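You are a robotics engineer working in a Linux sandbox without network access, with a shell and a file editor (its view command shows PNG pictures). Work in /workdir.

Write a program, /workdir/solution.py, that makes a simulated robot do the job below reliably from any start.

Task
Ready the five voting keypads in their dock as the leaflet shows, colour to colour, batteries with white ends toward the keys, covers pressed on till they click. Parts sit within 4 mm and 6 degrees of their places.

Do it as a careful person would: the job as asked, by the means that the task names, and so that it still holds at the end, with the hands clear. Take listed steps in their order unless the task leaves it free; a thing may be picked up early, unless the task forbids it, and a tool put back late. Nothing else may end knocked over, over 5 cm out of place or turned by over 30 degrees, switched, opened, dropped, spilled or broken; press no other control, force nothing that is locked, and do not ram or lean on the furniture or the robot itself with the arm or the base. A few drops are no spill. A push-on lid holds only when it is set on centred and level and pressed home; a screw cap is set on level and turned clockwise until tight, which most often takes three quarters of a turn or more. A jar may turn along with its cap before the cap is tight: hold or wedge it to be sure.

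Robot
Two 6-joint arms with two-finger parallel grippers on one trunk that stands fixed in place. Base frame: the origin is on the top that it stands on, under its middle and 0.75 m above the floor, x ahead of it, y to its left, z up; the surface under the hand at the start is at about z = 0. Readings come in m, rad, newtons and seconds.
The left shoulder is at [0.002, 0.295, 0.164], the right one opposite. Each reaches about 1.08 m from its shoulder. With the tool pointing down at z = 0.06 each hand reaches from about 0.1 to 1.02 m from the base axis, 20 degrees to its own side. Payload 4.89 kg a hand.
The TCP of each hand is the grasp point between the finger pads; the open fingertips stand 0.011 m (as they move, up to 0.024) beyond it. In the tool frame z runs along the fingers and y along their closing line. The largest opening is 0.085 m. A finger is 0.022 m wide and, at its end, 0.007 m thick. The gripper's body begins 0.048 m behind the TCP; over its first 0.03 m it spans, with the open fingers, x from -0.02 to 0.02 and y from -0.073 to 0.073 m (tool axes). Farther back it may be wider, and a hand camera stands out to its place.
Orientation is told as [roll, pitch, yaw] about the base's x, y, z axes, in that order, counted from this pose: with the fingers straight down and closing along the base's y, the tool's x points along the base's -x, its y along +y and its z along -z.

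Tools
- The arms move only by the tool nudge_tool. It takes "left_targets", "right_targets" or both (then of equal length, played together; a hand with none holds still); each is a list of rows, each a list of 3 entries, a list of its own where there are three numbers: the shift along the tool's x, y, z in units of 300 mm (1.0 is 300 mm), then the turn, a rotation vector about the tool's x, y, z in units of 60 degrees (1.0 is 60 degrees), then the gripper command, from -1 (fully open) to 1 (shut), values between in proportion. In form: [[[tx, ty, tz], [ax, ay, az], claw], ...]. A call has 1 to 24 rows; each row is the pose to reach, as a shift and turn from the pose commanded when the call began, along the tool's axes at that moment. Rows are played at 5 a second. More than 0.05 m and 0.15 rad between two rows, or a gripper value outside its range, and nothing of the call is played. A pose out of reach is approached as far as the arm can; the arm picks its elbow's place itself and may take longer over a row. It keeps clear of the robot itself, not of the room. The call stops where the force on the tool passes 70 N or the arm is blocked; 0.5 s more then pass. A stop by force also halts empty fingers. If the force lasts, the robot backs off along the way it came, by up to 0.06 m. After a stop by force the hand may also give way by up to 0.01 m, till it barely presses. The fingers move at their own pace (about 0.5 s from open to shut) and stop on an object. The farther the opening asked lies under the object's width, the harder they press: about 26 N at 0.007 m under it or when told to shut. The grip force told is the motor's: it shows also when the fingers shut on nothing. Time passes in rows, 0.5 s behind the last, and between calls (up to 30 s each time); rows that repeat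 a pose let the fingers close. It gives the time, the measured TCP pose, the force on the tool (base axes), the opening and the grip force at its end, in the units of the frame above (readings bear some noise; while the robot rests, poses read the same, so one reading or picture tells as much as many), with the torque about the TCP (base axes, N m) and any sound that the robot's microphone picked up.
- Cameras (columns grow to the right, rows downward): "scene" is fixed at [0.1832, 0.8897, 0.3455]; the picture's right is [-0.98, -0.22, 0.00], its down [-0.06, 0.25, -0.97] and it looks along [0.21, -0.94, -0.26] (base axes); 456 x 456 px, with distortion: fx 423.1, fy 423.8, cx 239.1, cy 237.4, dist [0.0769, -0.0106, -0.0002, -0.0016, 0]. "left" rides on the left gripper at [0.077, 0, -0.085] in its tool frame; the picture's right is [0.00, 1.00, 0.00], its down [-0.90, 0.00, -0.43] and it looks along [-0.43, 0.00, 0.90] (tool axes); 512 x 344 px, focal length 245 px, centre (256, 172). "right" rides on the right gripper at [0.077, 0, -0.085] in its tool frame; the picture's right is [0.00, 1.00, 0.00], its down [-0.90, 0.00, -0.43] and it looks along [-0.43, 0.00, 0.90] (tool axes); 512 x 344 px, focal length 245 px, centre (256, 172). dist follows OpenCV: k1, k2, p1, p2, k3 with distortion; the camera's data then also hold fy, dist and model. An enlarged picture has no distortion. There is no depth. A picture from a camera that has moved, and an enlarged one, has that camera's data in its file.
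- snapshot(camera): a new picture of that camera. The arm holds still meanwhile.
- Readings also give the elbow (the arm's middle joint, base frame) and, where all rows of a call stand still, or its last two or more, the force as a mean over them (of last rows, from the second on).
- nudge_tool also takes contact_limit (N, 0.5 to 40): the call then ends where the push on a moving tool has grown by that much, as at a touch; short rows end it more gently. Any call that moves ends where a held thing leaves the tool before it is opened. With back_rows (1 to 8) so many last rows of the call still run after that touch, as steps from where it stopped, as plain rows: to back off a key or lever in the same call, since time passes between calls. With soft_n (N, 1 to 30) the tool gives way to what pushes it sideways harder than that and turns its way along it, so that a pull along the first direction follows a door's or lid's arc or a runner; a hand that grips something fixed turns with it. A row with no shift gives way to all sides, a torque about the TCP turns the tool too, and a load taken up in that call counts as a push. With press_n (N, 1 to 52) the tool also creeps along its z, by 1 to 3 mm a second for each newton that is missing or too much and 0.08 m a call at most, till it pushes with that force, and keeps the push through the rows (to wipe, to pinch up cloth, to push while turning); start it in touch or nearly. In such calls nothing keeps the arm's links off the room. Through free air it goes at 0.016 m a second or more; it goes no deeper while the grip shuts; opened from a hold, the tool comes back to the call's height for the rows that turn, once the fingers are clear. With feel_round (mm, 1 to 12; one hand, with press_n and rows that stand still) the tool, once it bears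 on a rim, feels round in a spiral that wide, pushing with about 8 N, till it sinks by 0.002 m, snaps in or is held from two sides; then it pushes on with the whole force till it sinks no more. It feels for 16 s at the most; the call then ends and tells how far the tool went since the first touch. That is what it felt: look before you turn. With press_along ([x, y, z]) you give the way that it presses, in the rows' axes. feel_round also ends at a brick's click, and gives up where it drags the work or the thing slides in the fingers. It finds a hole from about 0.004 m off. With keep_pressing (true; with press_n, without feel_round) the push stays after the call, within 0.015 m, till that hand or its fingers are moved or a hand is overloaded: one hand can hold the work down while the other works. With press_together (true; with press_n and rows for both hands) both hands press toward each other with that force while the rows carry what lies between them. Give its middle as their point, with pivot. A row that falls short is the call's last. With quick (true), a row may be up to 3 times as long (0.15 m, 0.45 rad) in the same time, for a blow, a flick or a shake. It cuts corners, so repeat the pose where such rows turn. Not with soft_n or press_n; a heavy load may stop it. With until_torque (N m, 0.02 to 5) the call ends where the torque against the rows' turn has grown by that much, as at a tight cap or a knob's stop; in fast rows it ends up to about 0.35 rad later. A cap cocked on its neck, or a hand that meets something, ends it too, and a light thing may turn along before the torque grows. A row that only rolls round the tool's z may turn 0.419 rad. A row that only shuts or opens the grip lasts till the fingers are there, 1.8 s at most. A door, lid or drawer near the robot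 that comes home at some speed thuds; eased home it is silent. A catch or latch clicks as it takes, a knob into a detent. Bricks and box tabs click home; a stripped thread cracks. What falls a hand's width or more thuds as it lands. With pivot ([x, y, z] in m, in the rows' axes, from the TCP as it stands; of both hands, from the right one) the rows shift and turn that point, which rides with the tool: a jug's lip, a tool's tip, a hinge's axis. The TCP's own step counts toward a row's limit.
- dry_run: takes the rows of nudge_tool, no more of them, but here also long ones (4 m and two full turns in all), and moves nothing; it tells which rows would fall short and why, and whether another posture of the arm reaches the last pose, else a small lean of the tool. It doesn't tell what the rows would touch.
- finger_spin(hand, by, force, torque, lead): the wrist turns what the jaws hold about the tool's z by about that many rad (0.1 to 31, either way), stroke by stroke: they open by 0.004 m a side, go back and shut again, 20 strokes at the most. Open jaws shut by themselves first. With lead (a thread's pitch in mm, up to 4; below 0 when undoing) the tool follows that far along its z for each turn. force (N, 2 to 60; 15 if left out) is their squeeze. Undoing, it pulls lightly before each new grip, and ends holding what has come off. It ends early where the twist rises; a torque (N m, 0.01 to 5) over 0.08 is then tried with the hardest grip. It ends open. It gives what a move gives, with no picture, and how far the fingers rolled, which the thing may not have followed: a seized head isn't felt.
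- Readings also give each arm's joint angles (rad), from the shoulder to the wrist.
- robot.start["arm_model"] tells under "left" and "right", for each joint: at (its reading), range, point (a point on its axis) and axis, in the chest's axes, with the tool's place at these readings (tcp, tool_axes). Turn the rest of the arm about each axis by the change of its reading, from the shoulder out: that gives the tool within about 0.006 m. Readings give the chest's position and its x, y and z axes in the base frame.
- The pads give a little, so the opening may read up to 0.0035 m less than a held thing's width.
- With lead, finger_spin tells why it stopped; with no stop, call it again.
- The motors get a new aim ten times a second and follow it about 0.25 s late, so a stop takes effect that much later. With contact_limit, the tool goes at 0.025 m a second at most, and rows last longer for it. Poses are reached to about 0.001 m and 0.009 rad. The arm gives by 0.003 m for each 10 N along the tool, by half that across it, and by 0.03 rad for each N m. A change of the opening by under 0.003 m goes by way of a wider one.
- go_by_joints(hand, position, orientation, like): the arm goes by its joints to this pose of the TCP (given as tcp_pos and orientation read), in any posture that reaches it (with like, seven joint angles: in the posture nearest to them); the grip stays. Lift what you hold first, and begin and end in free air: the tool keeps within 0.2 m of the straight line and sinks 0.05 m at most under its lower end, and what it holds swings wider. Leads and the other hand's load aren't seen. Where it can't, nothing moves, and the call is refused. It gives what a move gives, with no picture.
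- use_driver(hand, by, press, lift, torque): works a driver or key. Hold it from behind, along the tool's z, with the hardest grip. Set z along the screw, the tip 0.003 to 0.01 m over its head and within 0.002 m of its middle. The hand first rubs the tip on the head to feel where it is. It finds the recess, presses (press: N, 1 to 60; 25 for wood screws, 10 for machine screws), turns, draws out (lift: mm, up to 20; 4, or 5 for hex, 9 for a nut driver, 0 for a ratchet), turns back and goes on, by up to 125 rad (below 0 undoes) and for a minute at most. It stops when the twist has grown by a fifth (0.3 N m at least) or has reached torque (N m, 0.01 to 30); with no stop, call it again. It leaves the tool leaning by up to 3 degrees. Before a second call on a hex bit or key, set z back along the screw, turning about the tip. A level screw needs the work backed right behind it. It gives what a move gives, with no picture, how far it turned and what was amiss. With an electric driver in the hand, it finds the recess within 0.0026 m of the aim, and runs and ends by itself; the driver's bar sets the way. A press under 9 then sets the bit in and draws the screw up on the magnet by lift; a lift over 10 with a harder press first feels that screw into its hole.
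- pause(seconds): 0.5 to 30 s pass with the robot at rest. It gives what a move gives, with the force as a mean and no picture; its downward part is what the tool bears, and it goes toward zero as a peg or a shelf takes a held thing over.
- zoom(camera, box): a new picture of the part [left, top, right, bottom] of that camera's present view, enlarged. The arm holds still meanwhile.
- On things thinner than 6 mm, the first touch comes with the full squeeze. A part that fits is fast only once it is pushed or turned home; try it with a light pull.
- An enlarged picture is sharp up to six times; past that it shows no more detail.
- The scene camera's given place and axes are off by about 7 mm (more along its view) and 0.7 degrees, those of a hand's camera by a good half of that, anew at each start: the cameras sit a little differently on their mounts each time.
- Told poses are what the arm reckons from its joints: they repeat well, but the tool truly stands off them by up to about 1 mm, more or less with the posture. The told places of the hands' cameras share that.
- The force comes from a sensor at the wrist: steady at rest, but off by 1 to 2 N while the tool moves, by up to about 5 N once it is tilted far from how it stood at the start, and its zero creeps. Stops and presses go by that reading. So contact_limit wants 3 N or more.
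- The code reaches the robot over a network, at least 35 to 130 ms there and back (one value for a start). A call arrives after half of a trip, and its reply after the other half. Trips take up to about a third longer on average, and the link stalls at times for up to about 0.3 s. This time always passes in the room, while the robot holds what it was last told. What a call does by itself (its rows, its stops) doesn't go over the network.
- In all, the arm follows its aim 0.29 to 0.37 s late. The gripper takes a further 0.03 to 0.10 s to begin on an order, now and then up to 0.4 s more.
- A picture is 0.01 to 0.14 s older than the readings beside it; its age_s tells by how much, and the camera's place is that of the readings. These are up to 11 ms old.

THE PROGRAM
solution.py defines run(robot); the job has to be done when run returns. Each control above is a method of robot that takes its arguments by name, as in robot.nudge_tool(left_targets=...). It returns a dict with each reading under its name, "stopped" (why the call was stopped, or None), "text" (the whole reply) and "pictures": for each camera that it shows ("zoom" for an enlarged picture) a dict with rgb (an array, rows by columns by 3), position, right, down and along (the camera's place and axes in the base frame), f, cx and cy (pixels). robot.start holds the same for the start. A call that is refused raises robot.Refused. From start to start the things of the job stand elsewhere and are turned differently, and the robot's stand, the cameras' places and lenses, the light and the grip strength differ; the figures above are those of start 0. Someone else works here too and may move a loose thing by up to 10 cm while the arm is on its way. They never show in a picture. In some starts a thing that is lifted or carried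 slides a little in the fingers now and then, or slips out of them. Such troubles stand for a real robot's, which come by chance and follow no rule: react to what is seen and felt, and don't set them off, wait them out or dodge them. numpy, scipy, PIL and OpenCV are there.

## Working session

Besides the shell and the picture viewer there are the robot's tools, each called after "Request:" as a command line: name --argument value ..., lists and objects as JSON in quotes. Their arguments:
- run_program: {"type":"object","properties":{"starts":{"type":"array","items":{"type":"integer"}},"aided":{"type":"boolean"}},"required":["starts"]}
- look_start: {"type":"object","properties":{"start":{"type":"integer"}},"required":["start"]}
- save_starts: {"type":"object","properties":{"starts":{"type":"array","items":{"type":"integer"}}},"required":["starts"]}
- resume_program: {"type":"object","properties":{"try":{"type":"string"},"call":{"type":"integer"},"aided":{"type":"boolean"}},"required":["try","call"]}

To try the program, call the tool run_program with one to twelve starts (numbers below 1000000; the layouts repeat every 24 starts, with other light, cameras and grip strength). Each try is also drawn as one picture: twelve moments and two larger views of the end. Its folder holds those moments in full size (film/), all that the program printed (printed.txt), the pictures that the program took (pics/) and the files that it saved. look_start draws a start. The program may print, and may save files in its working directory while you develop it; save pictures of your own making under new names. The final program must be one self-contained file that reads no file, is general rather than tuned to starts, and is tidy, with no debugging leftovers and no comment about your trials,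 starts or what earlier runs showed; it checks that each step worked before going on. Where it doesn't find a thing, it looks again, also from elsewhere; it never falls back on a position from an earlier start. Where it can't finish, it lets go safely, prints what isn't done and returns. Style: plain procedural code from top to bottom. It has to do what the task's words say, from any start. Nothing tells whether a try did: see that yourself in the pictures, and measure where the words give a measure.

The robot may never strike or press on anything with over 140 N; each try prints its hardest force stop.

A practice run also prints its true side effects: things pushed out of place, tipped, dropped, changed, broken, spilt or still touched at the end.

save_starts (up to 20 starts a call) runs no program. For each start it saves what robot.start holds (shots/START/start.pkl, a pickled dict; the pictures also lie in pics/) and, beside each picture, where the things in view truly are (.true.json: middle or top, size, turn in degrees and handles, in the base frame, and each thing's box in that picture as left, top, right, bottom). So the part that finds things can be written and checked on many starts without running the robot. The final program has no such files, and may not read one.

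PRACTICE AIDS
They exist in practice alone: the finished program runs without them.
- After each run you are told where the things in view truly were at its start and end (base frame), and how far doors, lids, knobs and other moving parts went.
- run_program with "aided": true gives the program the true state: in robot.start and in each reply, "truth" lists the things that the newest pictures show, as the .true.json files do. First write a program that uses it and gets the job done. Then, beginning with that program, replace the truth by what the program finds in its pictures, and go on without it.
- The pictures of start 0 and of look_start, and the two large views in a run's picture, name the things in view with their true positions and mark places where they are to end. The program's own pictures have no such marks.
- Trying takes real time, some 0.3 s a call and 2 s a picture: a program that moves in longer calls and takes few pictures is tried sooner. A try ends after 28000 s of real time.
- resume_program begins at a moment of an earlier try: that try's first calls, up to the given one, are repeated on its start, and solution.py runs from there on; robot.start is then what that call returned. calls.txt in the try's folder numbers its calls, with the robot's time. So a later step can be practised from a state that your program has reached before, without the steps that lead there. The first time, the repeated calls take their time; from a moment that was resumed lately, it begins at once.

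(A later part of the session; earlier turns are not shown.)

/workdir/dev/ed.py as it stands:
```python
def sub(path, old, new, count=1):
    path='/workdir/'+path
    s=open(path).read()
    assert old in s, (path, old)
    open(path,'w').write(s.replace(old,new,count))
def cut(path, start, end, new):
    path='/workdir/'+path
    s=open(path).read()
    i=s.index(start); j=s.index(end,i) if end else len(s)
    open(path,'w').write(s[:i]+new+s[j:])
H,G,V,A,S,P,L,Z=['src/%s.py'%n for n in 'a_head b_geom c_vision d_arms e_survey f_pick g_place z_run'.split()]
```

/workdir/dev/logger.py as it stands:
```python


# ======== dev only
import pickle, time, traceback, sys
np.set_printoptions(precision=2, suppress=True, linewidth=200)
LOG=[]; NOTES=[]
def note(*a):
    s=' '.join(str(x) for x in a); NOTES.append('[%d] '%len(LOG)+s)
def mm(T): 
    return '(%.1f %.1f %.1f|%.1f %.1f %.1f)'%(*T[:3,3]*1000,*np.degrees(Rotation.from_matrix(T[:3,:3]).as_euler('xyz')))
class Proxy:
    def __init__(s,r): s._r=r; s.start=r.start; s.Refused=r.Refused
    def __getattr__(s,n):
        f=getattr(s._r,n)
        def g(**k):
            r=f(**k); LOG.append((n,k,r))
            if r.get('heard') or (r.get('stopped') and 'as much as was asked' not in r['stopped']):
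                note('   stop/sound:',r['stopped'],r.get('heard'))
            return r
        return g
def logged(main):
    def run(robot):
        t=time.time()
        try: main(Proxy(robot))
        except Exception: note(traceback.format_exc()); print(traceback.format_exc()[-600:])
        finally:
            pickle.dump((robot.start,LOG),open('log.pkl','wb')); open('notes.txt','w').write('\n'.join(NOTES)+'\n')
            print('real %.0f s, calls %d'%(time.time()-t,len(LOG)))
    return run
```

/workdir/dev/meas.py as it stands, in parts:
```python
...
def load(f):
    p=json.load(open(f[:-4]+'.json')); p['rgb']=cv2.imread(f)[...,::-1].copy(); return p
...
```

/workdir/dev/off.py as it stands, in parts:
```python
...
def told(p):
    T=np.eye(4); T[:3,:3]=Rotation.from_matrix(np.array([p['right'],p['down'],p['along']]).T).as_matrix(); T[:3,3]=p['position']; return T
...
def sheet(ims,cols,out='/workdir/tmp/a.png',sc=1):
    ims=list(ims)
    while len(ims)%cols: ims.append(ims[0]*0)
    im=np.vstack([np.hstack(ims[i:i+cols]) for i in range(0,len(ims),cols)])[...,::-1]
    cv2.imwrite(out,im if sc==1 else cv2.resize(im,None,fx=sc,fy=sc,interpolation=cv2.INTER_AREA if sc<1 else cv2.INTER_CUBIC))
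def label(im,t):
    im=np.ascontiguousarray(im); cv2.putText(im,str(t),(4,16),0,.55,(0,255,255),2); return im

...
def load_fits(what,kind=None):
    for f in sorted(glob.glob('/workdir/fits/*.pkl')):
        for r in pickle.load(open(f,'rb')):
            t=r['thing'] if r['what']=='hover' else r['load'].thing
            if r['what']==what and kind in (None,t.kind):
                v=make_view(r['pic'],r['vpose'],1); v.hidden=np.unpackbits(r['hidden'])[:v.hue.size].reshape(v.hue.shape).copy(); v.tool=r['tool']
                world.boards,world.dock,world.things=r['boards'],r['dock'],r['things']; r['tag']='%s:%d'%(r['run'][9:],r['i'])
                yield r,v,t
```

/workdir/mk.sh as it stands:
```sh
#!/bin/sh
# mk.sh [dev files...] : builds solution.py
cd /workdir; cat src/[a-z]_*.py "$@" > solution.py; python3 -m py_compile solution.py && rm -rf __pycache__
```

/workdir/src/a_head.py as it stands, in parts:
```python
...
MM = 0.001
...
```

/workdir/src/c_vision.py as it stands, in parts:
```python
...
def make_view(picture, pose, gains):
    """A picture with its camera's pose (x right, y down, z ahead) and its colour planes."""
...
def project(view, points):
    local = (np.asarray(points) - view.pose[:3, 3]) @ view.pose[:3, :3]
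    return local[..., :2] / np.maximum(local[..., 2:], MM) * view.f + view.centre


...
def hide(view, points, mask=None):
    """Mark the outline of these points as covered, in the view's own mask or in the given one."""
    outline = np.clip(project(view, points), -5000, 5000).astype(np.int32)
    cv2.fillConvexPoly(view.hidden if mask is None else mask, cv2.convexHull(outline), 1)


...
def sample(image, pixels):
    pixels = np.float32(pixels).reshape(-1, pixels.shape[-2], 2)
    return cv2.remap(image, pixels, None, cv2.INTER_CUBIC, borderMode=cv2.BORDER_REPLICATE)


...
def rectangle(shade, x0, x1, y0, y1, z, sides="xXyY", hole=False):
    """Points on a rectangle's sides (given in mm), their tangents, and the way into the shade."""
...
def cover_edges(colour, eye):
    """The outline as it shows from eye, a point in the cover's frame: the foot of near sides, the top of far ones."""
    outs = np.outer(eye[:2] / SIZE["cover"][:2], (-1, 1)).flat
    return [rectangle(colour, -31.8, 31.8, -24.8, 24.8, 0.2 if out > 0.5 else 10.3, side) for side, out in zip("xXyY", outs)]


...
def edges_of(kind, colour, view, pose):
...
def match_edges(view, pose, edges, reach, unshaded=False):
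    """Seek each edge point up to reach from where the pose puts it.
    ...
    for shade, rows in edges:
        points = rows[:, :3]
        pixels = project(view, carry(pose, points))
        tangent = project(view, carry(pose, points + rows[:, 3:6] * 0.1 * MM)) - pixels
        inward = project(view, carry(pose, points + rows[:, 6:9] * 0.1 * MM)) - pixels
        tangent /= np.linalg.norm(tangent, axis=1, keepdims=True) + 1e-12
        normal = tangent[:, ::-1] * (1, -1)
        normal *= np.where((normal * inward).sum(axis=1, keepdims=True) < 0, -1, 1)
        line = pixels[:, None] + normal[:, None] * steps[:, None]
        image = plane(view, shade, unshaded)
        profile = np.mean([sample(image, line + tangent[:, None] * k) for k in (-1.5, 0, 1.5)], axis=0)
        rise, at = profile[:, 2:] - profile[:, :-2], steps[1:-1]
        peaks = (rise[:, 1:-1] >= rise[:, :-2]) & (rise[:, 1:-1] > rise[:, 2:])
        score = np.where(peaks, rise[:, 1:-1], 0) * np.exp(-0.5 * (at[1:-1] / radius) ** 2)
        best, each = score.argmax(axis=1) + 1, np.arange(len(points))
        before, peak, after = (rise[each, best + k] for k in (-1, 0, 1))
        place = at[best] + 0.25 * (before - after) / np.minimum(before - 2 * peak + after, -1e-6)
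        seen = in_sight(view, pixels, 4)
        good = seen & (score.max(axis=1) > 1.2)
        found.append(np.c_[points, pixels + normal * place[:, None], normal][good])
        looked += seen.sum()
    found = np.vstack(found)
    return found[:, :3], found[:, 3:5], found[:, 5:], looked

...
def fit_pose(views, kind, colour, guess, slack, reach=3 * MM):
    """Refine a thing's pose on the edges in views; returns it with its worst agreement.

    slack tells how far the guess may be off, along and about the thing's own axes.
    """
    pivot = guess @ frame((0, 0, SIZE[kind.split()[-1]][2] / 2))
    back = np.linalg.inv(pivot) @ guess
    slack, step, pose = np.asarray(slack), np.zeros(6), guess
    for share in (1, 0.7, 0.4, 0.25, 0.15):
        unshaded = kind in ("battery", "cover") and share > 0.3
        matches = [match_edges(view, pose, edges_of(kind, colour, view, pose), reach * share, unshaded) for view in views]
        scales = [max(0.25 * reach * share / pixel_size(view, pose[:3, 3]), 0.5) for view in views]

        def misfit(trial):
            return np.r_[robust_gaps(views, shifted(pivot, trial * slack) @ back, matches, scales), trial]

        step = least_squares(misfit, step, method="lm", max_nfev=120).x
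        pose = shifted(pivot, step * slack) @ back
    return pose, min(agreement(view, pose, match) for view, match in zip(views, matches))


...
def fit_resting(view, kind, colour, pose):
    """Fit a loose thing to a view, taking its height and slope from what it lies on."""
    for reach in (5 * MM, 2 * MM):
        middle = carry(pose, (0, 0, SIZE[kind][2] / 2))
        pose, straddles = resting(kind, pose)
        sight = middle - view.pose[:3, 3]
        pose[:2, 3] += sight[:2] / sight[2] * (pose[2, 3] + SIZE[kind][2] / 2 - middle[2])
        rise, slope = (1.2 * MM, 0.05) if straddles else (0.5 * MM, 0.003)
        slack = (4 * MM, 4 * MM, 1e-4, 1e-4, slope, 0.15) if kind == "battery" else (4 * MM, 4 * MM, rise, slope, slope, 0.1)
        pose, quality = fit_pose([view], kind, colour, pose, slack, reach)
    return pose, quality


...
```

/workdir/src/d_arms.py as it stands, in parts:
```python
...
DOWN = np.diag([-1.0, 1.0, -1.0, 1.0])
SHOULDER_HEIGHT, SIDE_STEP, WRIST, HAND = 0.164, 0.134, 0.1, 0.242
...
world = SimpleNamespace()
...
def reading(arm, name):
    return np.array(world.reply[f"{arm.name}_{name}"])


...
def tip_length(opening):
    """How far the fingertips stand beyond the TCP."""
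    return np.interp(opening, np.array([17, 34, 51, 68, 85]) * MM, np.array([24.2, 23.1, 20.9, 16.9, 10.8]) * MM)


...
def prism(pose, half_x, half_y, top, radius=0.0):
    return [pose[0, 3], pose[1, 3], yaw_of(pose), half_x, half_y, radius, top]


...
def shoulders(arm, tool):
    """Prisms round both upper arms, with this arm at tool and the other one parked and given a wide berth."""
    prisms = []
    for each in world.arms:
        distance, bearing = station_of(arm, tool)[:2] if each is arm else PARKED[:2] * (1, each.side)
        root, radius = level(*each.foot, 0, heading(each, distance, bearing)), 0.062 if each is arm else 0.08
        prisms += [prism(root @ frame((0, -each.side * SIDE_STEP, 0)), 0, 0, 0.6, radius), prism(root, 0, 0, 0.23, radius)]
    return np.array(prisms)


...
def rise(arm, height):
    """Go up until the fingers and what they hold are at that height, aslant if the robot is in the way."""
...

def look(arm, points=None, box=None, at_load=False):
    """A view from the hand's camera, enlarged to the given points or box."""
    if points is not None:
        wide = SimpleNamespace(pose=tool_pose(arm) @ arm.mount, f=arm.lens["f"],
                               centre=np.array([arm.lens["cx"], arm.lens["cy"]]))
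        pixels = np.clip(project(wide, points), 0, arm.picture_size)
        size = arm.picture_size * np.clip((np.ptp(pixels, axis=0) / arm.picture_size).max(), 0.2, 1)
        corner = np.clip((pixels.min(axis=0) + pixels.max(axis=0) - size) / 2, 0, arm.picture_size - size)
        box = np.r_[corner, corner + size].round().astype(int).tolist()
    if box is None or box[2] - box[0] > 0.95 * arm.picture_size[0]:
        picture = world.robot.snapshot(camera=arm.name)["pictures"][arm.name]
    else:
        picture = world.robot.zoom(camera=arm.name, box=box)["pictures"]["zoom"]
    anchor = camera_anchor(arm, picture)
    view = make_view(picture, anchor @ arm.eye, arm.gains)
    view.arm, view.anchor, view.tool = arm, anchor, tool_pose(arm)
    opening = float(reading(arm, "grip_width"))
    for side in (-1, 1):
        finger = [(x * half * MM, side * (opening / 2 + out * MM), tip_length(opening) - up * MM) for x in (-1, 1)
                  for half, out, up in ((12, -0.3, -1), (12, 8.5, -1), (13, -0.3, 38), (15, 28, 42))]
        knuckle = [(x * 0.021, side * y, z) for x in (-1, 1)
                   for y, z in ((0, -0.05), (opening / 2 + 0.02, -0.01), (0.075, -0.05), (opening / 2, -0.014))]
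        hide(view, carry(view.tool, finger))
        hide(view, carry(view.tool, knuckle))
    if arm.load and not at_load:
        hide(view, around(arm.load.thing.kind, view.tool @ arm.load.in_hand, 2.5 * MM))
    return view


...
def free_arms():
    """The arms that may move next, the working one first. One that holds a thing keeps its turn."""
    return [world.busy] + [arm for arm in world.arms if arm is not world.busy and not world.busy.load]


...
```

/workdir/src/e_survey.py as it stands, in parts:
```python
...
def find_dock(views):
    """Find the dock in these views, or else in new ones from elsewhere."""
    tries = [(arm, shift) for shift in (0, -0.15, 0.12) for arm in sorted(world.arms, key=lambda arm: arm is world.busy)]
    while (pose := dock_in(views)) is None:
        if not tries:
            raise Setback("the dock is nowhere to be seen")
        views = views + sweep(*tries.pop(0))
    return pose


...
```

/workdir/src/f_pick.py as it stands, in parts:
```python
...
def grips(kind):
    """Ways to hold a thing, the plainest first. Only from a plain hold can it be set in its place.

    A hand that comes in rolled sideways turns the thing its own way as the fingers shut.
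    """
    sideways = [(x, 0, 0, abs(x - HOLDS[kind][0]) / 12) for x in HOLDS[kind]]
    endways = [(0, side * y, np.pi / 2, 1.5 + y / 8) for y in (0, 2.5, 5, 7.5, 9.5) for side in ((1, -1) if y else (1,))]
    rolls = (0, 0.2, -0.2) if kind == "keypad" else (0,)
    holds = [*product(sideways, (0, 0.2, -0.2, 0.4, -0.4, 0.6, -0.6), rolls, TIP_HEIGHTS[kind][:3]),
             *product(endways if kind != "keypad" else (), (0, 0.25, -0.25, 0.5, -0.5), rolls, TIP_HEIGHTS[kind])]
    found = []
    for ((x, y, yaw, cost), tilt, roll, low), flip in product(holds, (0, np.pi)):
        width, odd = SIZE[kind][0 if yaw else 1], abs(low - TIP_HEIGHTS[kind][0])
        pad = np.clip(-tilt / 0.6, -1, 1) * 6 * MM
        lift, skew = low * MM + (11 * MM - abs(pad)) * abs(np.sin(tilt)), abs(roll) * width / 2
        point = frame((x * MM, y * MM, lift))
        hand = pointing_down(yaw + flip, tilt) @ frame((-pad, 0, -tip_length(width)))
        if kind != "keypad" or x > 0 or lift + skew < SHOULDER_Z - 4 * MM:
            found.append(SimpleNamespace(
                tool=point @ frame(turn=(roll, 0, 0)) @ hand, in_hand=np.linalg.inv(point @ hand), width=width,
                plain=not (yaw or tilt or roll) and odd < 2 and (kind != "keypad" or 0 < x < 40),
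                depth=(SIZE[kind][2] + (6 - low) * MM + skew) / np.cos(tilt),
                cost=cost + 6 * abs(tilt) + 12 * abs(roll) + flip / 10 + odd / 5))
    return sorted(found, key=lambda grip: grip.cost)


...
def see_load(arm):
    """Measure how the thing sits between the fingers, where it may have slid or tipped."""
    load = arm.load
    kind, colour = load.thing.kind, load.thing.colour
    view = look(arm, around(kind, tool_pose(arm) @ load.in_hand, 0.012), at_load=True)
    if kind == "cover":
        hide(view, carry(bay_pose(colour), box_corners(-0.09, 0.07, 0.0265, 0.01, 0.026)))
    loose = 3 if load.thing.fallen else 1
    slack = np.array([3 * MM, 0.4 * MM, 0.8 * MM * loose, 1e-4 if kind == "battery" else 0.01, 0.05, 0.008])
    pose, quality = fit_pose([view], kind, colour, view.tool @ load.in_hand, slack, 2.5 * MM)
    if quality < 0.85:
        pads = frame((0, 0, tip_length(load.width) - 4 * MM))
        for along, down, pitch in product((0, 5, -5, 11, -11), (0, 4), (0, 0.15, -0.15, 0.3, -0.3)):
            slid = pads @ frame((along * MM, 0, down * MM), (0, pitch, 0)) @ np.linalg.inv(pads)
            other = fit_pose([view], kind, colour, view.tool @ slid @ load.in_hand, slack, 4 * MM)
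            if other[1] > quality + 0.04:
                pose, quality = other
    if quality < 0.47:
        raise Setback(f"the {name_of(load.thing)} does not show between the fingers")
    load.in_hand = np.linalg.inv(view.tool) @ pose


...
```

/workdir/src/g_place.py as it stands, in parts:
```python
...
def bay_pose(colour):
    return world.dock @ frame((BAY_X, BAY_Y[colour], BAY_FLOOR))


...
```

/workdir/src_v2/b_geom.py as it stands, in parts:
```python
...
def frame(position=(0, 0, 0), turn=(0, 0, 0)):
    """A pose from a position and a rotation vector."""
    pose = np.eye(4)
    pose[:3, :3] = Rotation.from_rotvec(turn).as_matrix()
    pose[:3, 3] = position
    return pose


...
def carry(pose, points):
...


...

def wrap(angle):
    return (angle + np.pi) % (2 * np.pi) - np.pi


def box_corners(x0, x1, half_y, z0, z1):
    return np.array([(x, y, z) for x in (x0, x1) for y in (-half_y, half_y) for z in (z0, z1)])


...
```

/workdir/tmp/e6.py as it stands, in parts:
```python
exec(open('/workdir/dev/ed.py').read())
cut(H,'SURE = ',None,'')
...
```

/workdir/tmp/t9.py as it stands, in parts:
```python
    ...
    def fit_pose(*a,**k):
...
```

View /workdir/tmp/a.png

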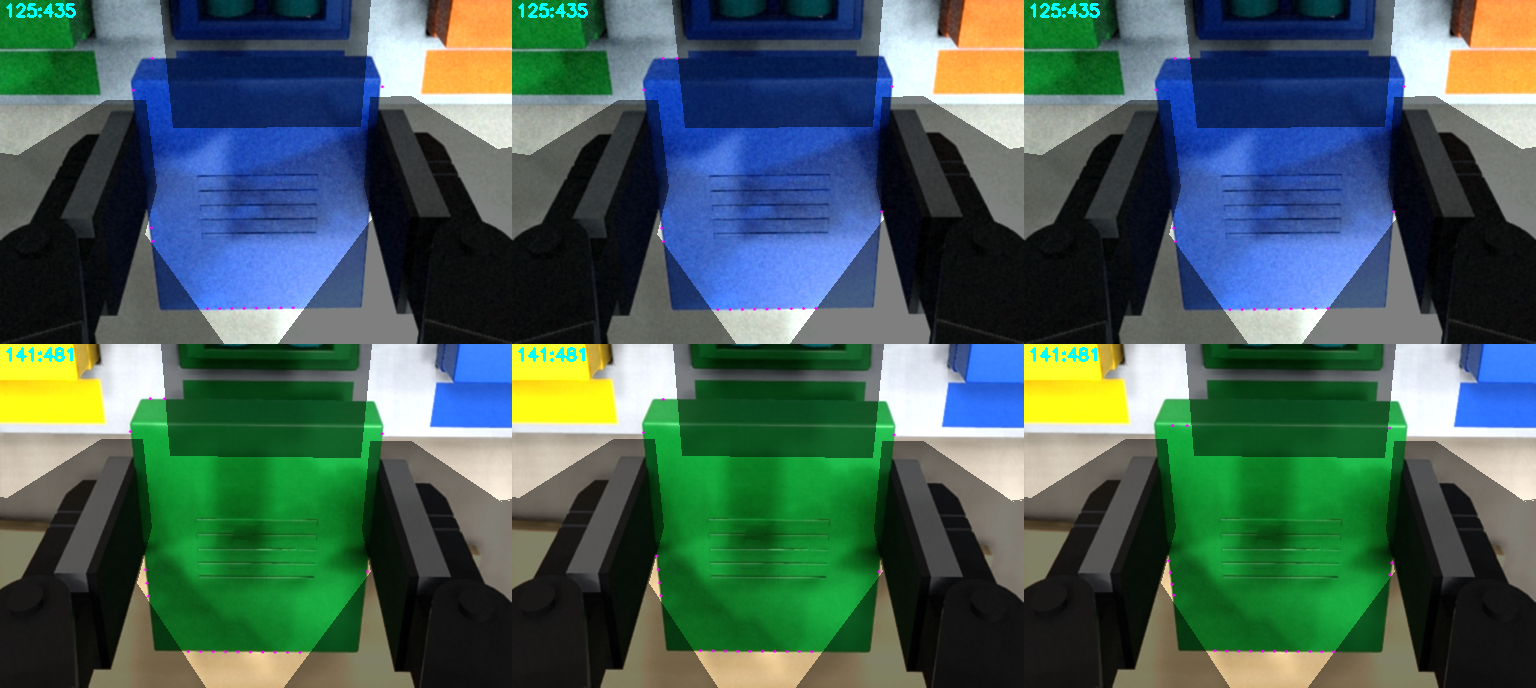

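```bash
cd /workdir; cat > tmp/k1.py <<'E'
exec(open('/workdir/dev/off.py').read())
ims=[]; seen=set()
def shapes(opening):
    out=[]
    for side in (-1, 1):
        out.append([(x * half * MM, side * (opening / 2 + o * MM), tip_length(opening) - up * MM) for x in (-1, 1)
                  for half, o, up in ((12, -0.3, -1), (12, 8.5, -1), (13, -0.3, 38), (15, 28, 42))])
        out.append([(x * 0.021, side * y, z) for x in (-1, 1)
                   for y, z in ((0, -0.05), (opening / 2 + 0.02, -0.01), (0.075, -0.05), (opening / 2, -0.014))])
    return out
import copy
G=[]
for r,v,t in load_fits('load'):
    k=(t.kind,r['arm'])
    if k not in seen and r['run'].startswith('019'):
        seen.add(k); G.append((v,r['load'].width))
for r,v,t in load_fits('hover'):
    if t.kind=='keypad' and len(G)<8 and r['run'].startswith('019'): G.append((v,0.064))
st,L=pickle.load(open('/workdir/runs/019_start141/log.pkl','rb'))
p=st['pictures']['left']; v=make_view(p,told(p),1); v.tool=frame(st['left_tcp_pos'])@DOWN; G=G[:8]+[(v,0.085)]
pickle.dump(G,open('/workdir/tmp/k.pkl','wb'))
for v,w in G:
    im=np.uint8(255*np.clip(v.rgb/v.rgb.mean()*0.5,0,1)**0.55)
    for s,c in zip(shapes(w),((255,0,0),(255,0,255))*2):
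        cv2.polylines(im,[cv2.convexHull(np.int32(project(v,carry(v.tool,s))))],True,c,1)
    ims.append(label(im,'%.0f'%(w*1000)))
sheet(ims,3)
E
OMP_NUM_THREADS=1 timeout 200 python3 tmp/k1.py
```

```text
(no output)
```

View /workdir/tmp/a.png

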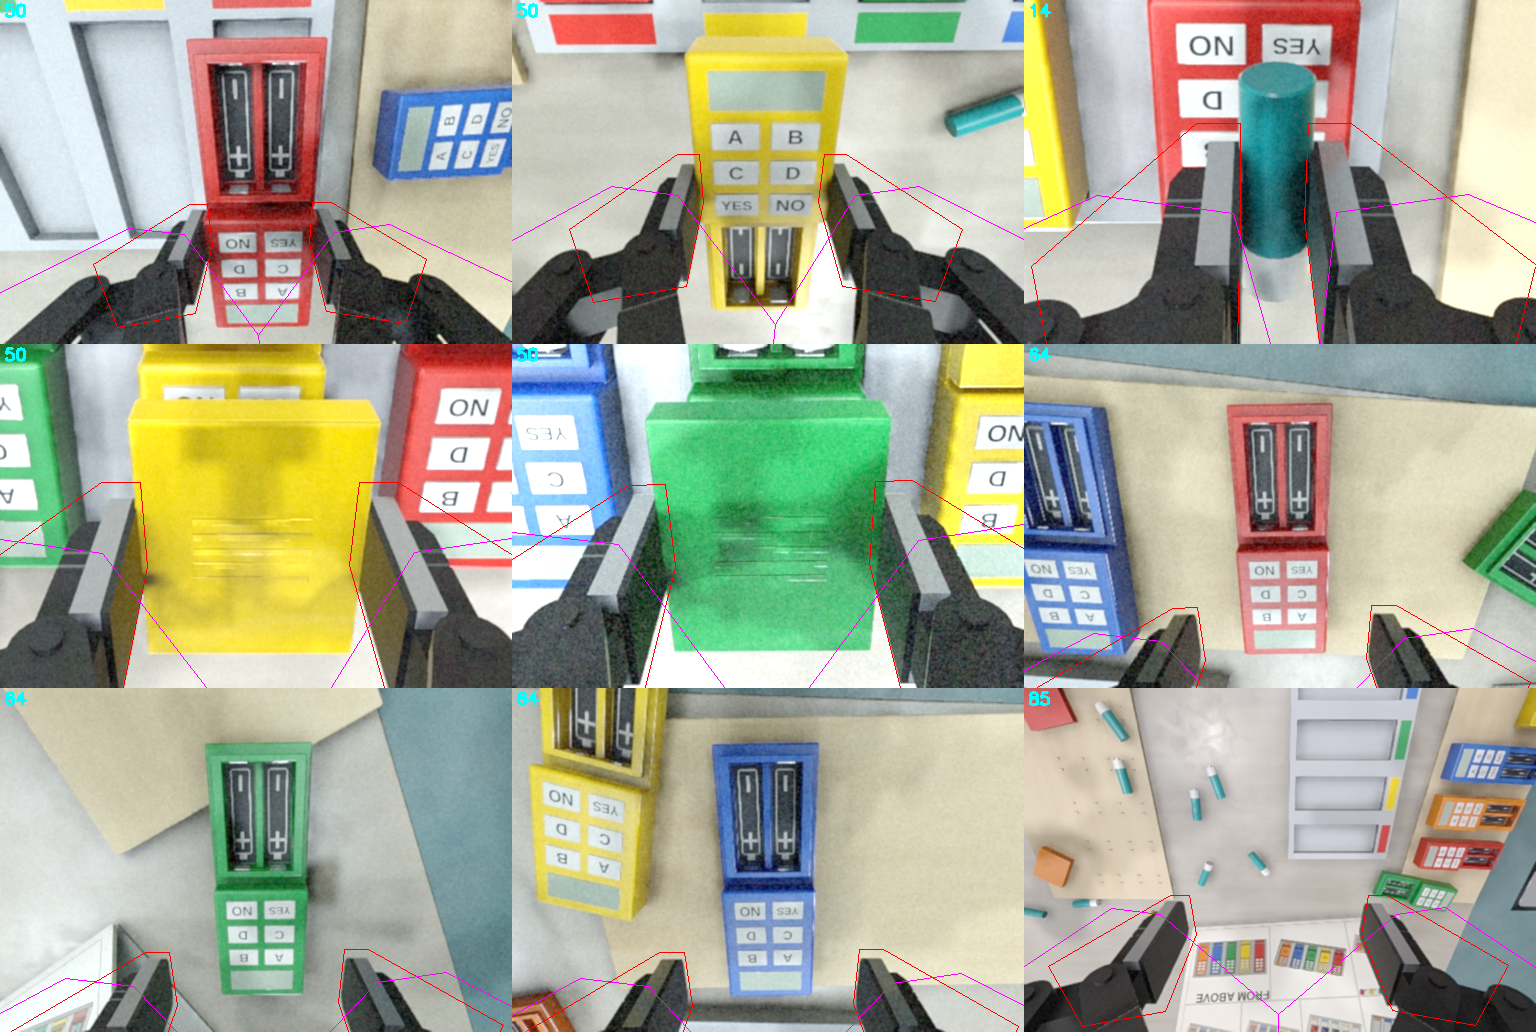

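```bash
cd /workdir; cat > tmp/e7.py <<'E'
exec(open('/workdir/dev/ed.py').read())
cut(A,'''    opening = float(reading(arm, "grip_width"))
    for side''','''    if arm.load and not at_load''','''    hide_fingers(view, float(reading(arm, "grip_width")))
''')
sub(A,'''def look(arm, points''','''def hide_fingers(view, opening):
    for side in (-1, 1):
        finger = [(x * half * MM, side * (opening / 2 + out * MM), tip_length(opening) - up * MM) for x in (-1, 1)
                  for half, out, up in ((12, -0.3, -1), (12, 8.5, -1), (13, -0.3, 38), (15, 28, 42))]
        knuckle = [(x * 0.021, side * y, z) for x in (-1, 1) for y, z in
                   ((0.3 * opening, -0.05), (opening / 2 + 0.02, -0.01), (0.075, -0.05), (opening / 2, -0.014))]
        hide(view, carry(view.tool, finger))
        hide(view, carry(view.tool, knuckle))


def look(arm, points''')
sub(P,'''        hide(view, carry(bay_pose(colour), box_corners(-0.09, 0.07, 0.0265, 0.01, 0.026)))
''','''        hide(view, np.vstack([carry(bay_pose(colour), box_corners(-0.09, -0.07, 0.026, 0.01, 0.01)),
                              carry(bay_pose(colour), box_corners(-0.069, 0.069, 0.026, 0.015, 0.026))]))
''')
sub(P,'''            if other[1] > quality + 0.04:
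                pose, quality = other''','''            if other[1] > max(quality, unmoved + 0.12):
                pose, quality = other''')
sub(P,'''        pads = frame((0, 0, tip_length(load.width) - 4 * MM))
''','''        pads, unmoved = frame((0, 0, tip_length(load.width) - 4 * MM)), quality
''')
sub('dev/off.py','''v.tool=r['tool']
''','''v.tool=r['tool']
                if what=='load': v.hidden[:]=0; hide_fingers(v,r['load'].width)
''')
E
python3 tmp/e7.py; sed -i 's/((0, -0.05), (opening/((0.3*opening, -0.05), (opening/' tmp/k1.py; OMP_NUM_THREADS=1 timeout 200 python3 tmp/k1.py; cp tmp/a.png tmp/b.png;  OMP_NUM_THREADS=1 timeout 200 python3 tmp/t9.py 141:481 125:435; (OMP_NUM_THREADS=1 timeout 400 python3 tmp/t7.py cover > tmp/o0.txt 2>&1 & OMP_NUM_THREADS=1 timeout 400 python3 tmp/t7.py keypad > tmp/o1.txt 2>&1; wait); tail -n 25 tmp/o0.txt tmp/o1.txt
```

```text
125:435 [(np.float64(1.0), [-0.4, -0.3, 9.5]), (np.float64(1.0), [-0.4, -0.3, 9.5])]
141:481 [(np.float64(1.0), [-0.4, -0.5, -2.1]), (np.float64(1.0), [-0.4, -0.5, -2.1])]
==> tmp/o0.txt <==
74:770 cover  q 1.00>1.00/1 [ 1.6 -1.3 69.5] old [  0.3   1.  109.7]
104:473 cover  q 1.00>1.00/1 [ 1.7 -1.4 24.9] old [ 1.6 -1.4 19.2]
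113:424 cover  q 1.00>1.00/1 [ 0.1 -0.   4.1] old [ -2.2   0.3 -88. ]
113:475 cover  q 1.00>1.00/1 [ 3.1 -0.4  8.3] old [ 2.8 -0.8 14.6]
116:425 cover  q 1.00>1.00/1 [ 0.3 -0.3  7.5] old [   8.6    1.5 -439.8]
99:461 cover  q 1.00>1.00/1 [0.  0.1 5.7] old [  -0.2   -3.7 -210.8]
141:481 cover  q 1.00>1.00/1 [-0.4 -0.5 -2.1] old [  -4.2   -0.4 -129. ]
141:489 cover  q 1.00>1.00/1 [   4.9   -1.2 -109.9] old [   4.7   -1.4 -109.3]
cover 86 q 1.000 median [ 0.083 -0.07  -0.232 -0.089  3.061 -0.989] mad [0.162 0.128 0.151 3.205 3.061 1.781] 
   old median [ 0.101 -0.08  -0.285  0.28  -0.594 -0.92 ] mad [0.216 0.127 0.185 3.208 5.135 1.752]

==> tmp/o1.txt <==
81:156 keypad  q 0.17>0.75/51 [   5.8   -6.8 -289.3] old [   5.7   -6.9 -289.6]
103:80 keypad  q 0.97>0.97/1 [-0.2 -4.4  3.9] old [-0.2 -4.4  4.7]
103:121 keypad  q 0.39>0.97/51 [-0.1 -5.1 10. ] old [-0.1 -5.1 10.4]
107:134 keypad  q 0.82>0.82/51 [ 0.3 -0.  -6.3] old [ 0.3 -0.  -6.6]
116:118 keypad  q 0.97>0.97/1 [-0.1 -4.3 -0.2] old [-0.1 -4.2 -0. ]
117:108 keypad  q 0.97>0.97/1 [-0.2 -3.9 14.1] old [-0.2 -3.8 15.2]
keypad 84 q 0.960 median [ 0.037 -0.035 -0.259 -0.075 -4.513 -0.679] mad [0.14  0.131 0.156 3.05  2.84  1.755] 
   old median [ 0.02  -0.021 -0.259  0.794 -4.101 -0.39 ] mad [0.136 0.128 0.162 3.166 2.633 1.721]
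```

View /workdir/tmp/b.png

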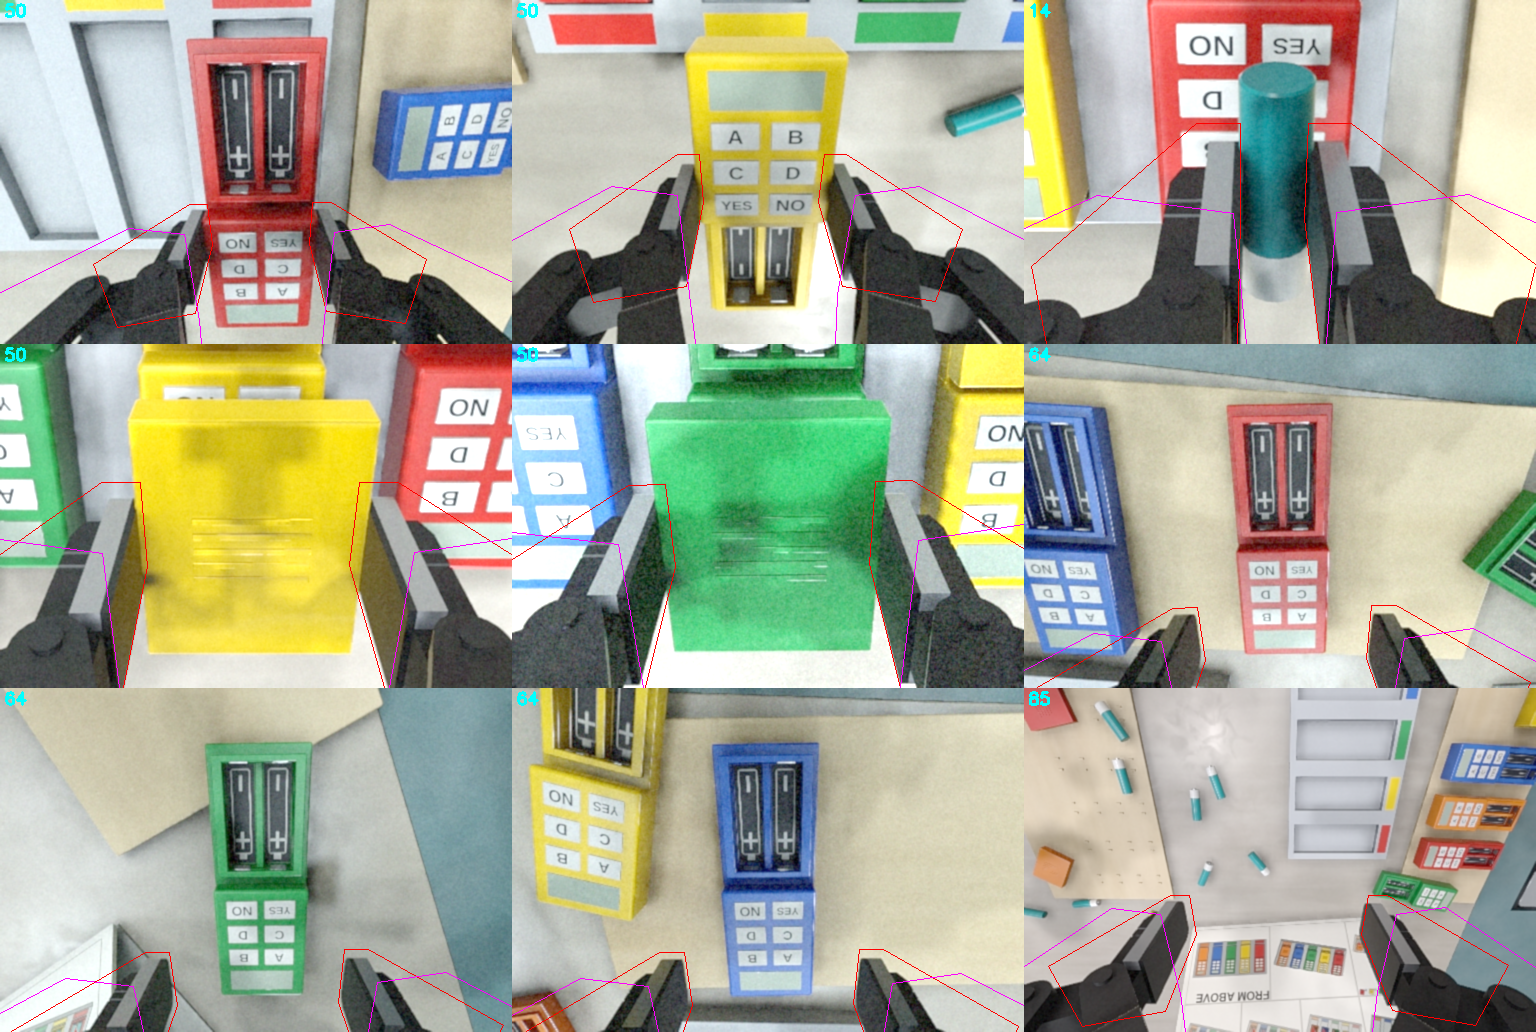

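```bash
cd /workdir; cat > tmp/e8.py <<'E'
exec(open('/workdir/dev/ed.py').read())
sub(V,'''    return [rectangle(colour, -31.8, 31.8, -24.8, 24.8, 0.2 if out > 0.5 else 10.3, side) for side, out in zip("xXyY", outs)]''',
'''    return [rectangle(colour, -31.8, 31.8, -24.8, 24.8, 0.2 if out > 0.5 else 10.3, side)
            for side, out in zip("xXyY", outs)]''')
sub(V,'''        matches = [match_edges(view, pose, edges_of(kind, colour, view, pose), reach * share, unshaded) for view in views]''',
'''        matches = [match_edges(view, pose, edges_of(kind, colour, view, pose), reach * share, unshaded)
                   for view in views]''')
sub(V,'''        rise, slope = (1.2 * MM, 0.05) if straddles else (0.5 * MM, 0.003)
        slack = (4 * MM, 4 * MM, 1e-4, 1e-4, slope, 0.15) if kind == "battery" else (4 * MM, 4 * MM, rise, slope, slope, 0.1)
        pose, quality = fit_pose([view], kind, colour, pose, slack, reach)''',
'''        height, slope = (1.2 * MM, 0.05) if tipped else (0.5 * MM, 0.003)
        slack = (1e-4, 1e-4, slope, 0.15) if kind == "battery" else (height, slope, slope, 0.1)
        pose, quality = fit_pose([view], kind, colour, pose, (4 * MM, 4 * MM, *slack), reach)''')
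sub(V,'pose, straddles = resting','pose, tipped = resting')
sub(V,'''        line = pixels[:, None] + normal[:, None] * steps[:, None]''','''        across = pixels[:, None] + normal[:, None] * steps[:, None]''')
sub(V,'sample(image, line + tangent','sample(image, across + tangent')
sub(V,'''        rise, at = profile[:, 2:] - profile[:, :-2], steps[1:-1]
        peaks = (rise[:, 1:-1] >= rise[:, :-2]) & (rise[:, 1:-1] > rise[:, 2:])
        score = np.where(peaks, rise[:, 1:-1], 0)''','''        slope, at = profile[:, 2:] - profile[:, :-2], steps[1:-1]
        peaks = (slope[:, 1:-1] >= slope[:, :-2]) & (slope[:, 1:-1] > slope[:, 2:])
        score = np.where(peaks, slope[:, 1:-1], 0)''')
sub(V,'(rise[each, best + k]','(slope[each, best + k]')
sub(A,'''        prisms += [prism(root @ frame((0, -each.side * SIDE_STEP, 0)), 0, 0, 0.6, radius), prism(root, 0, 0, 0.23, radius)]''',
'''        prisms.append(prism(root, 0, 0, 0.23, radius))
        prisms.append(prism(root @ frame((0, -each.side * SIDE_STEP, 0)), 0, 0, 0.6, radius))''')
sub(S,'''    tries = [(arm, shift) for shift in (0, -0.15, 0.12) for arm in sorted(world.arms, key=lambda arm: arm is world.busy)]''',
'''    tries = [(arm, shift) for shift in (0, -0.15, 0.12) for arm in free_arms()[::-1]]''')
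sub(P,'''    endways = [(0, side * y, np.pi / 2, 1.5 + y / 8) for y in (0, 2.5, 5, 7.5, 9.5) for side in ((1, -1) if y else (1,))]''',
'''    endways = [(0, y, np.pi / 2, 1.5 + abs(y) / 8) for y in (0, 2.5, -2.5, 5, -5, 7.5, -7.5, 9.5, -9.5)]''')
cut(G,'def wrap(angle)','def box_corners','')
import re
s=open('/workdir/'+Z).read(); open('/workdir/'+Z,'w').write(re.sub(r'\bmatches\(','pairings(',s))
E
python3 tmp/e8.py; ./mk.sh; awk 'length>120{print FILENAME": "FNR": "length}' src/*.py; python3 dev/names.py; rm -rf src_v2; cp -r src src_v2; ./mk.sh dev/logger.py dev/trace.py
```

```text
undefined []
unused ['run']
```

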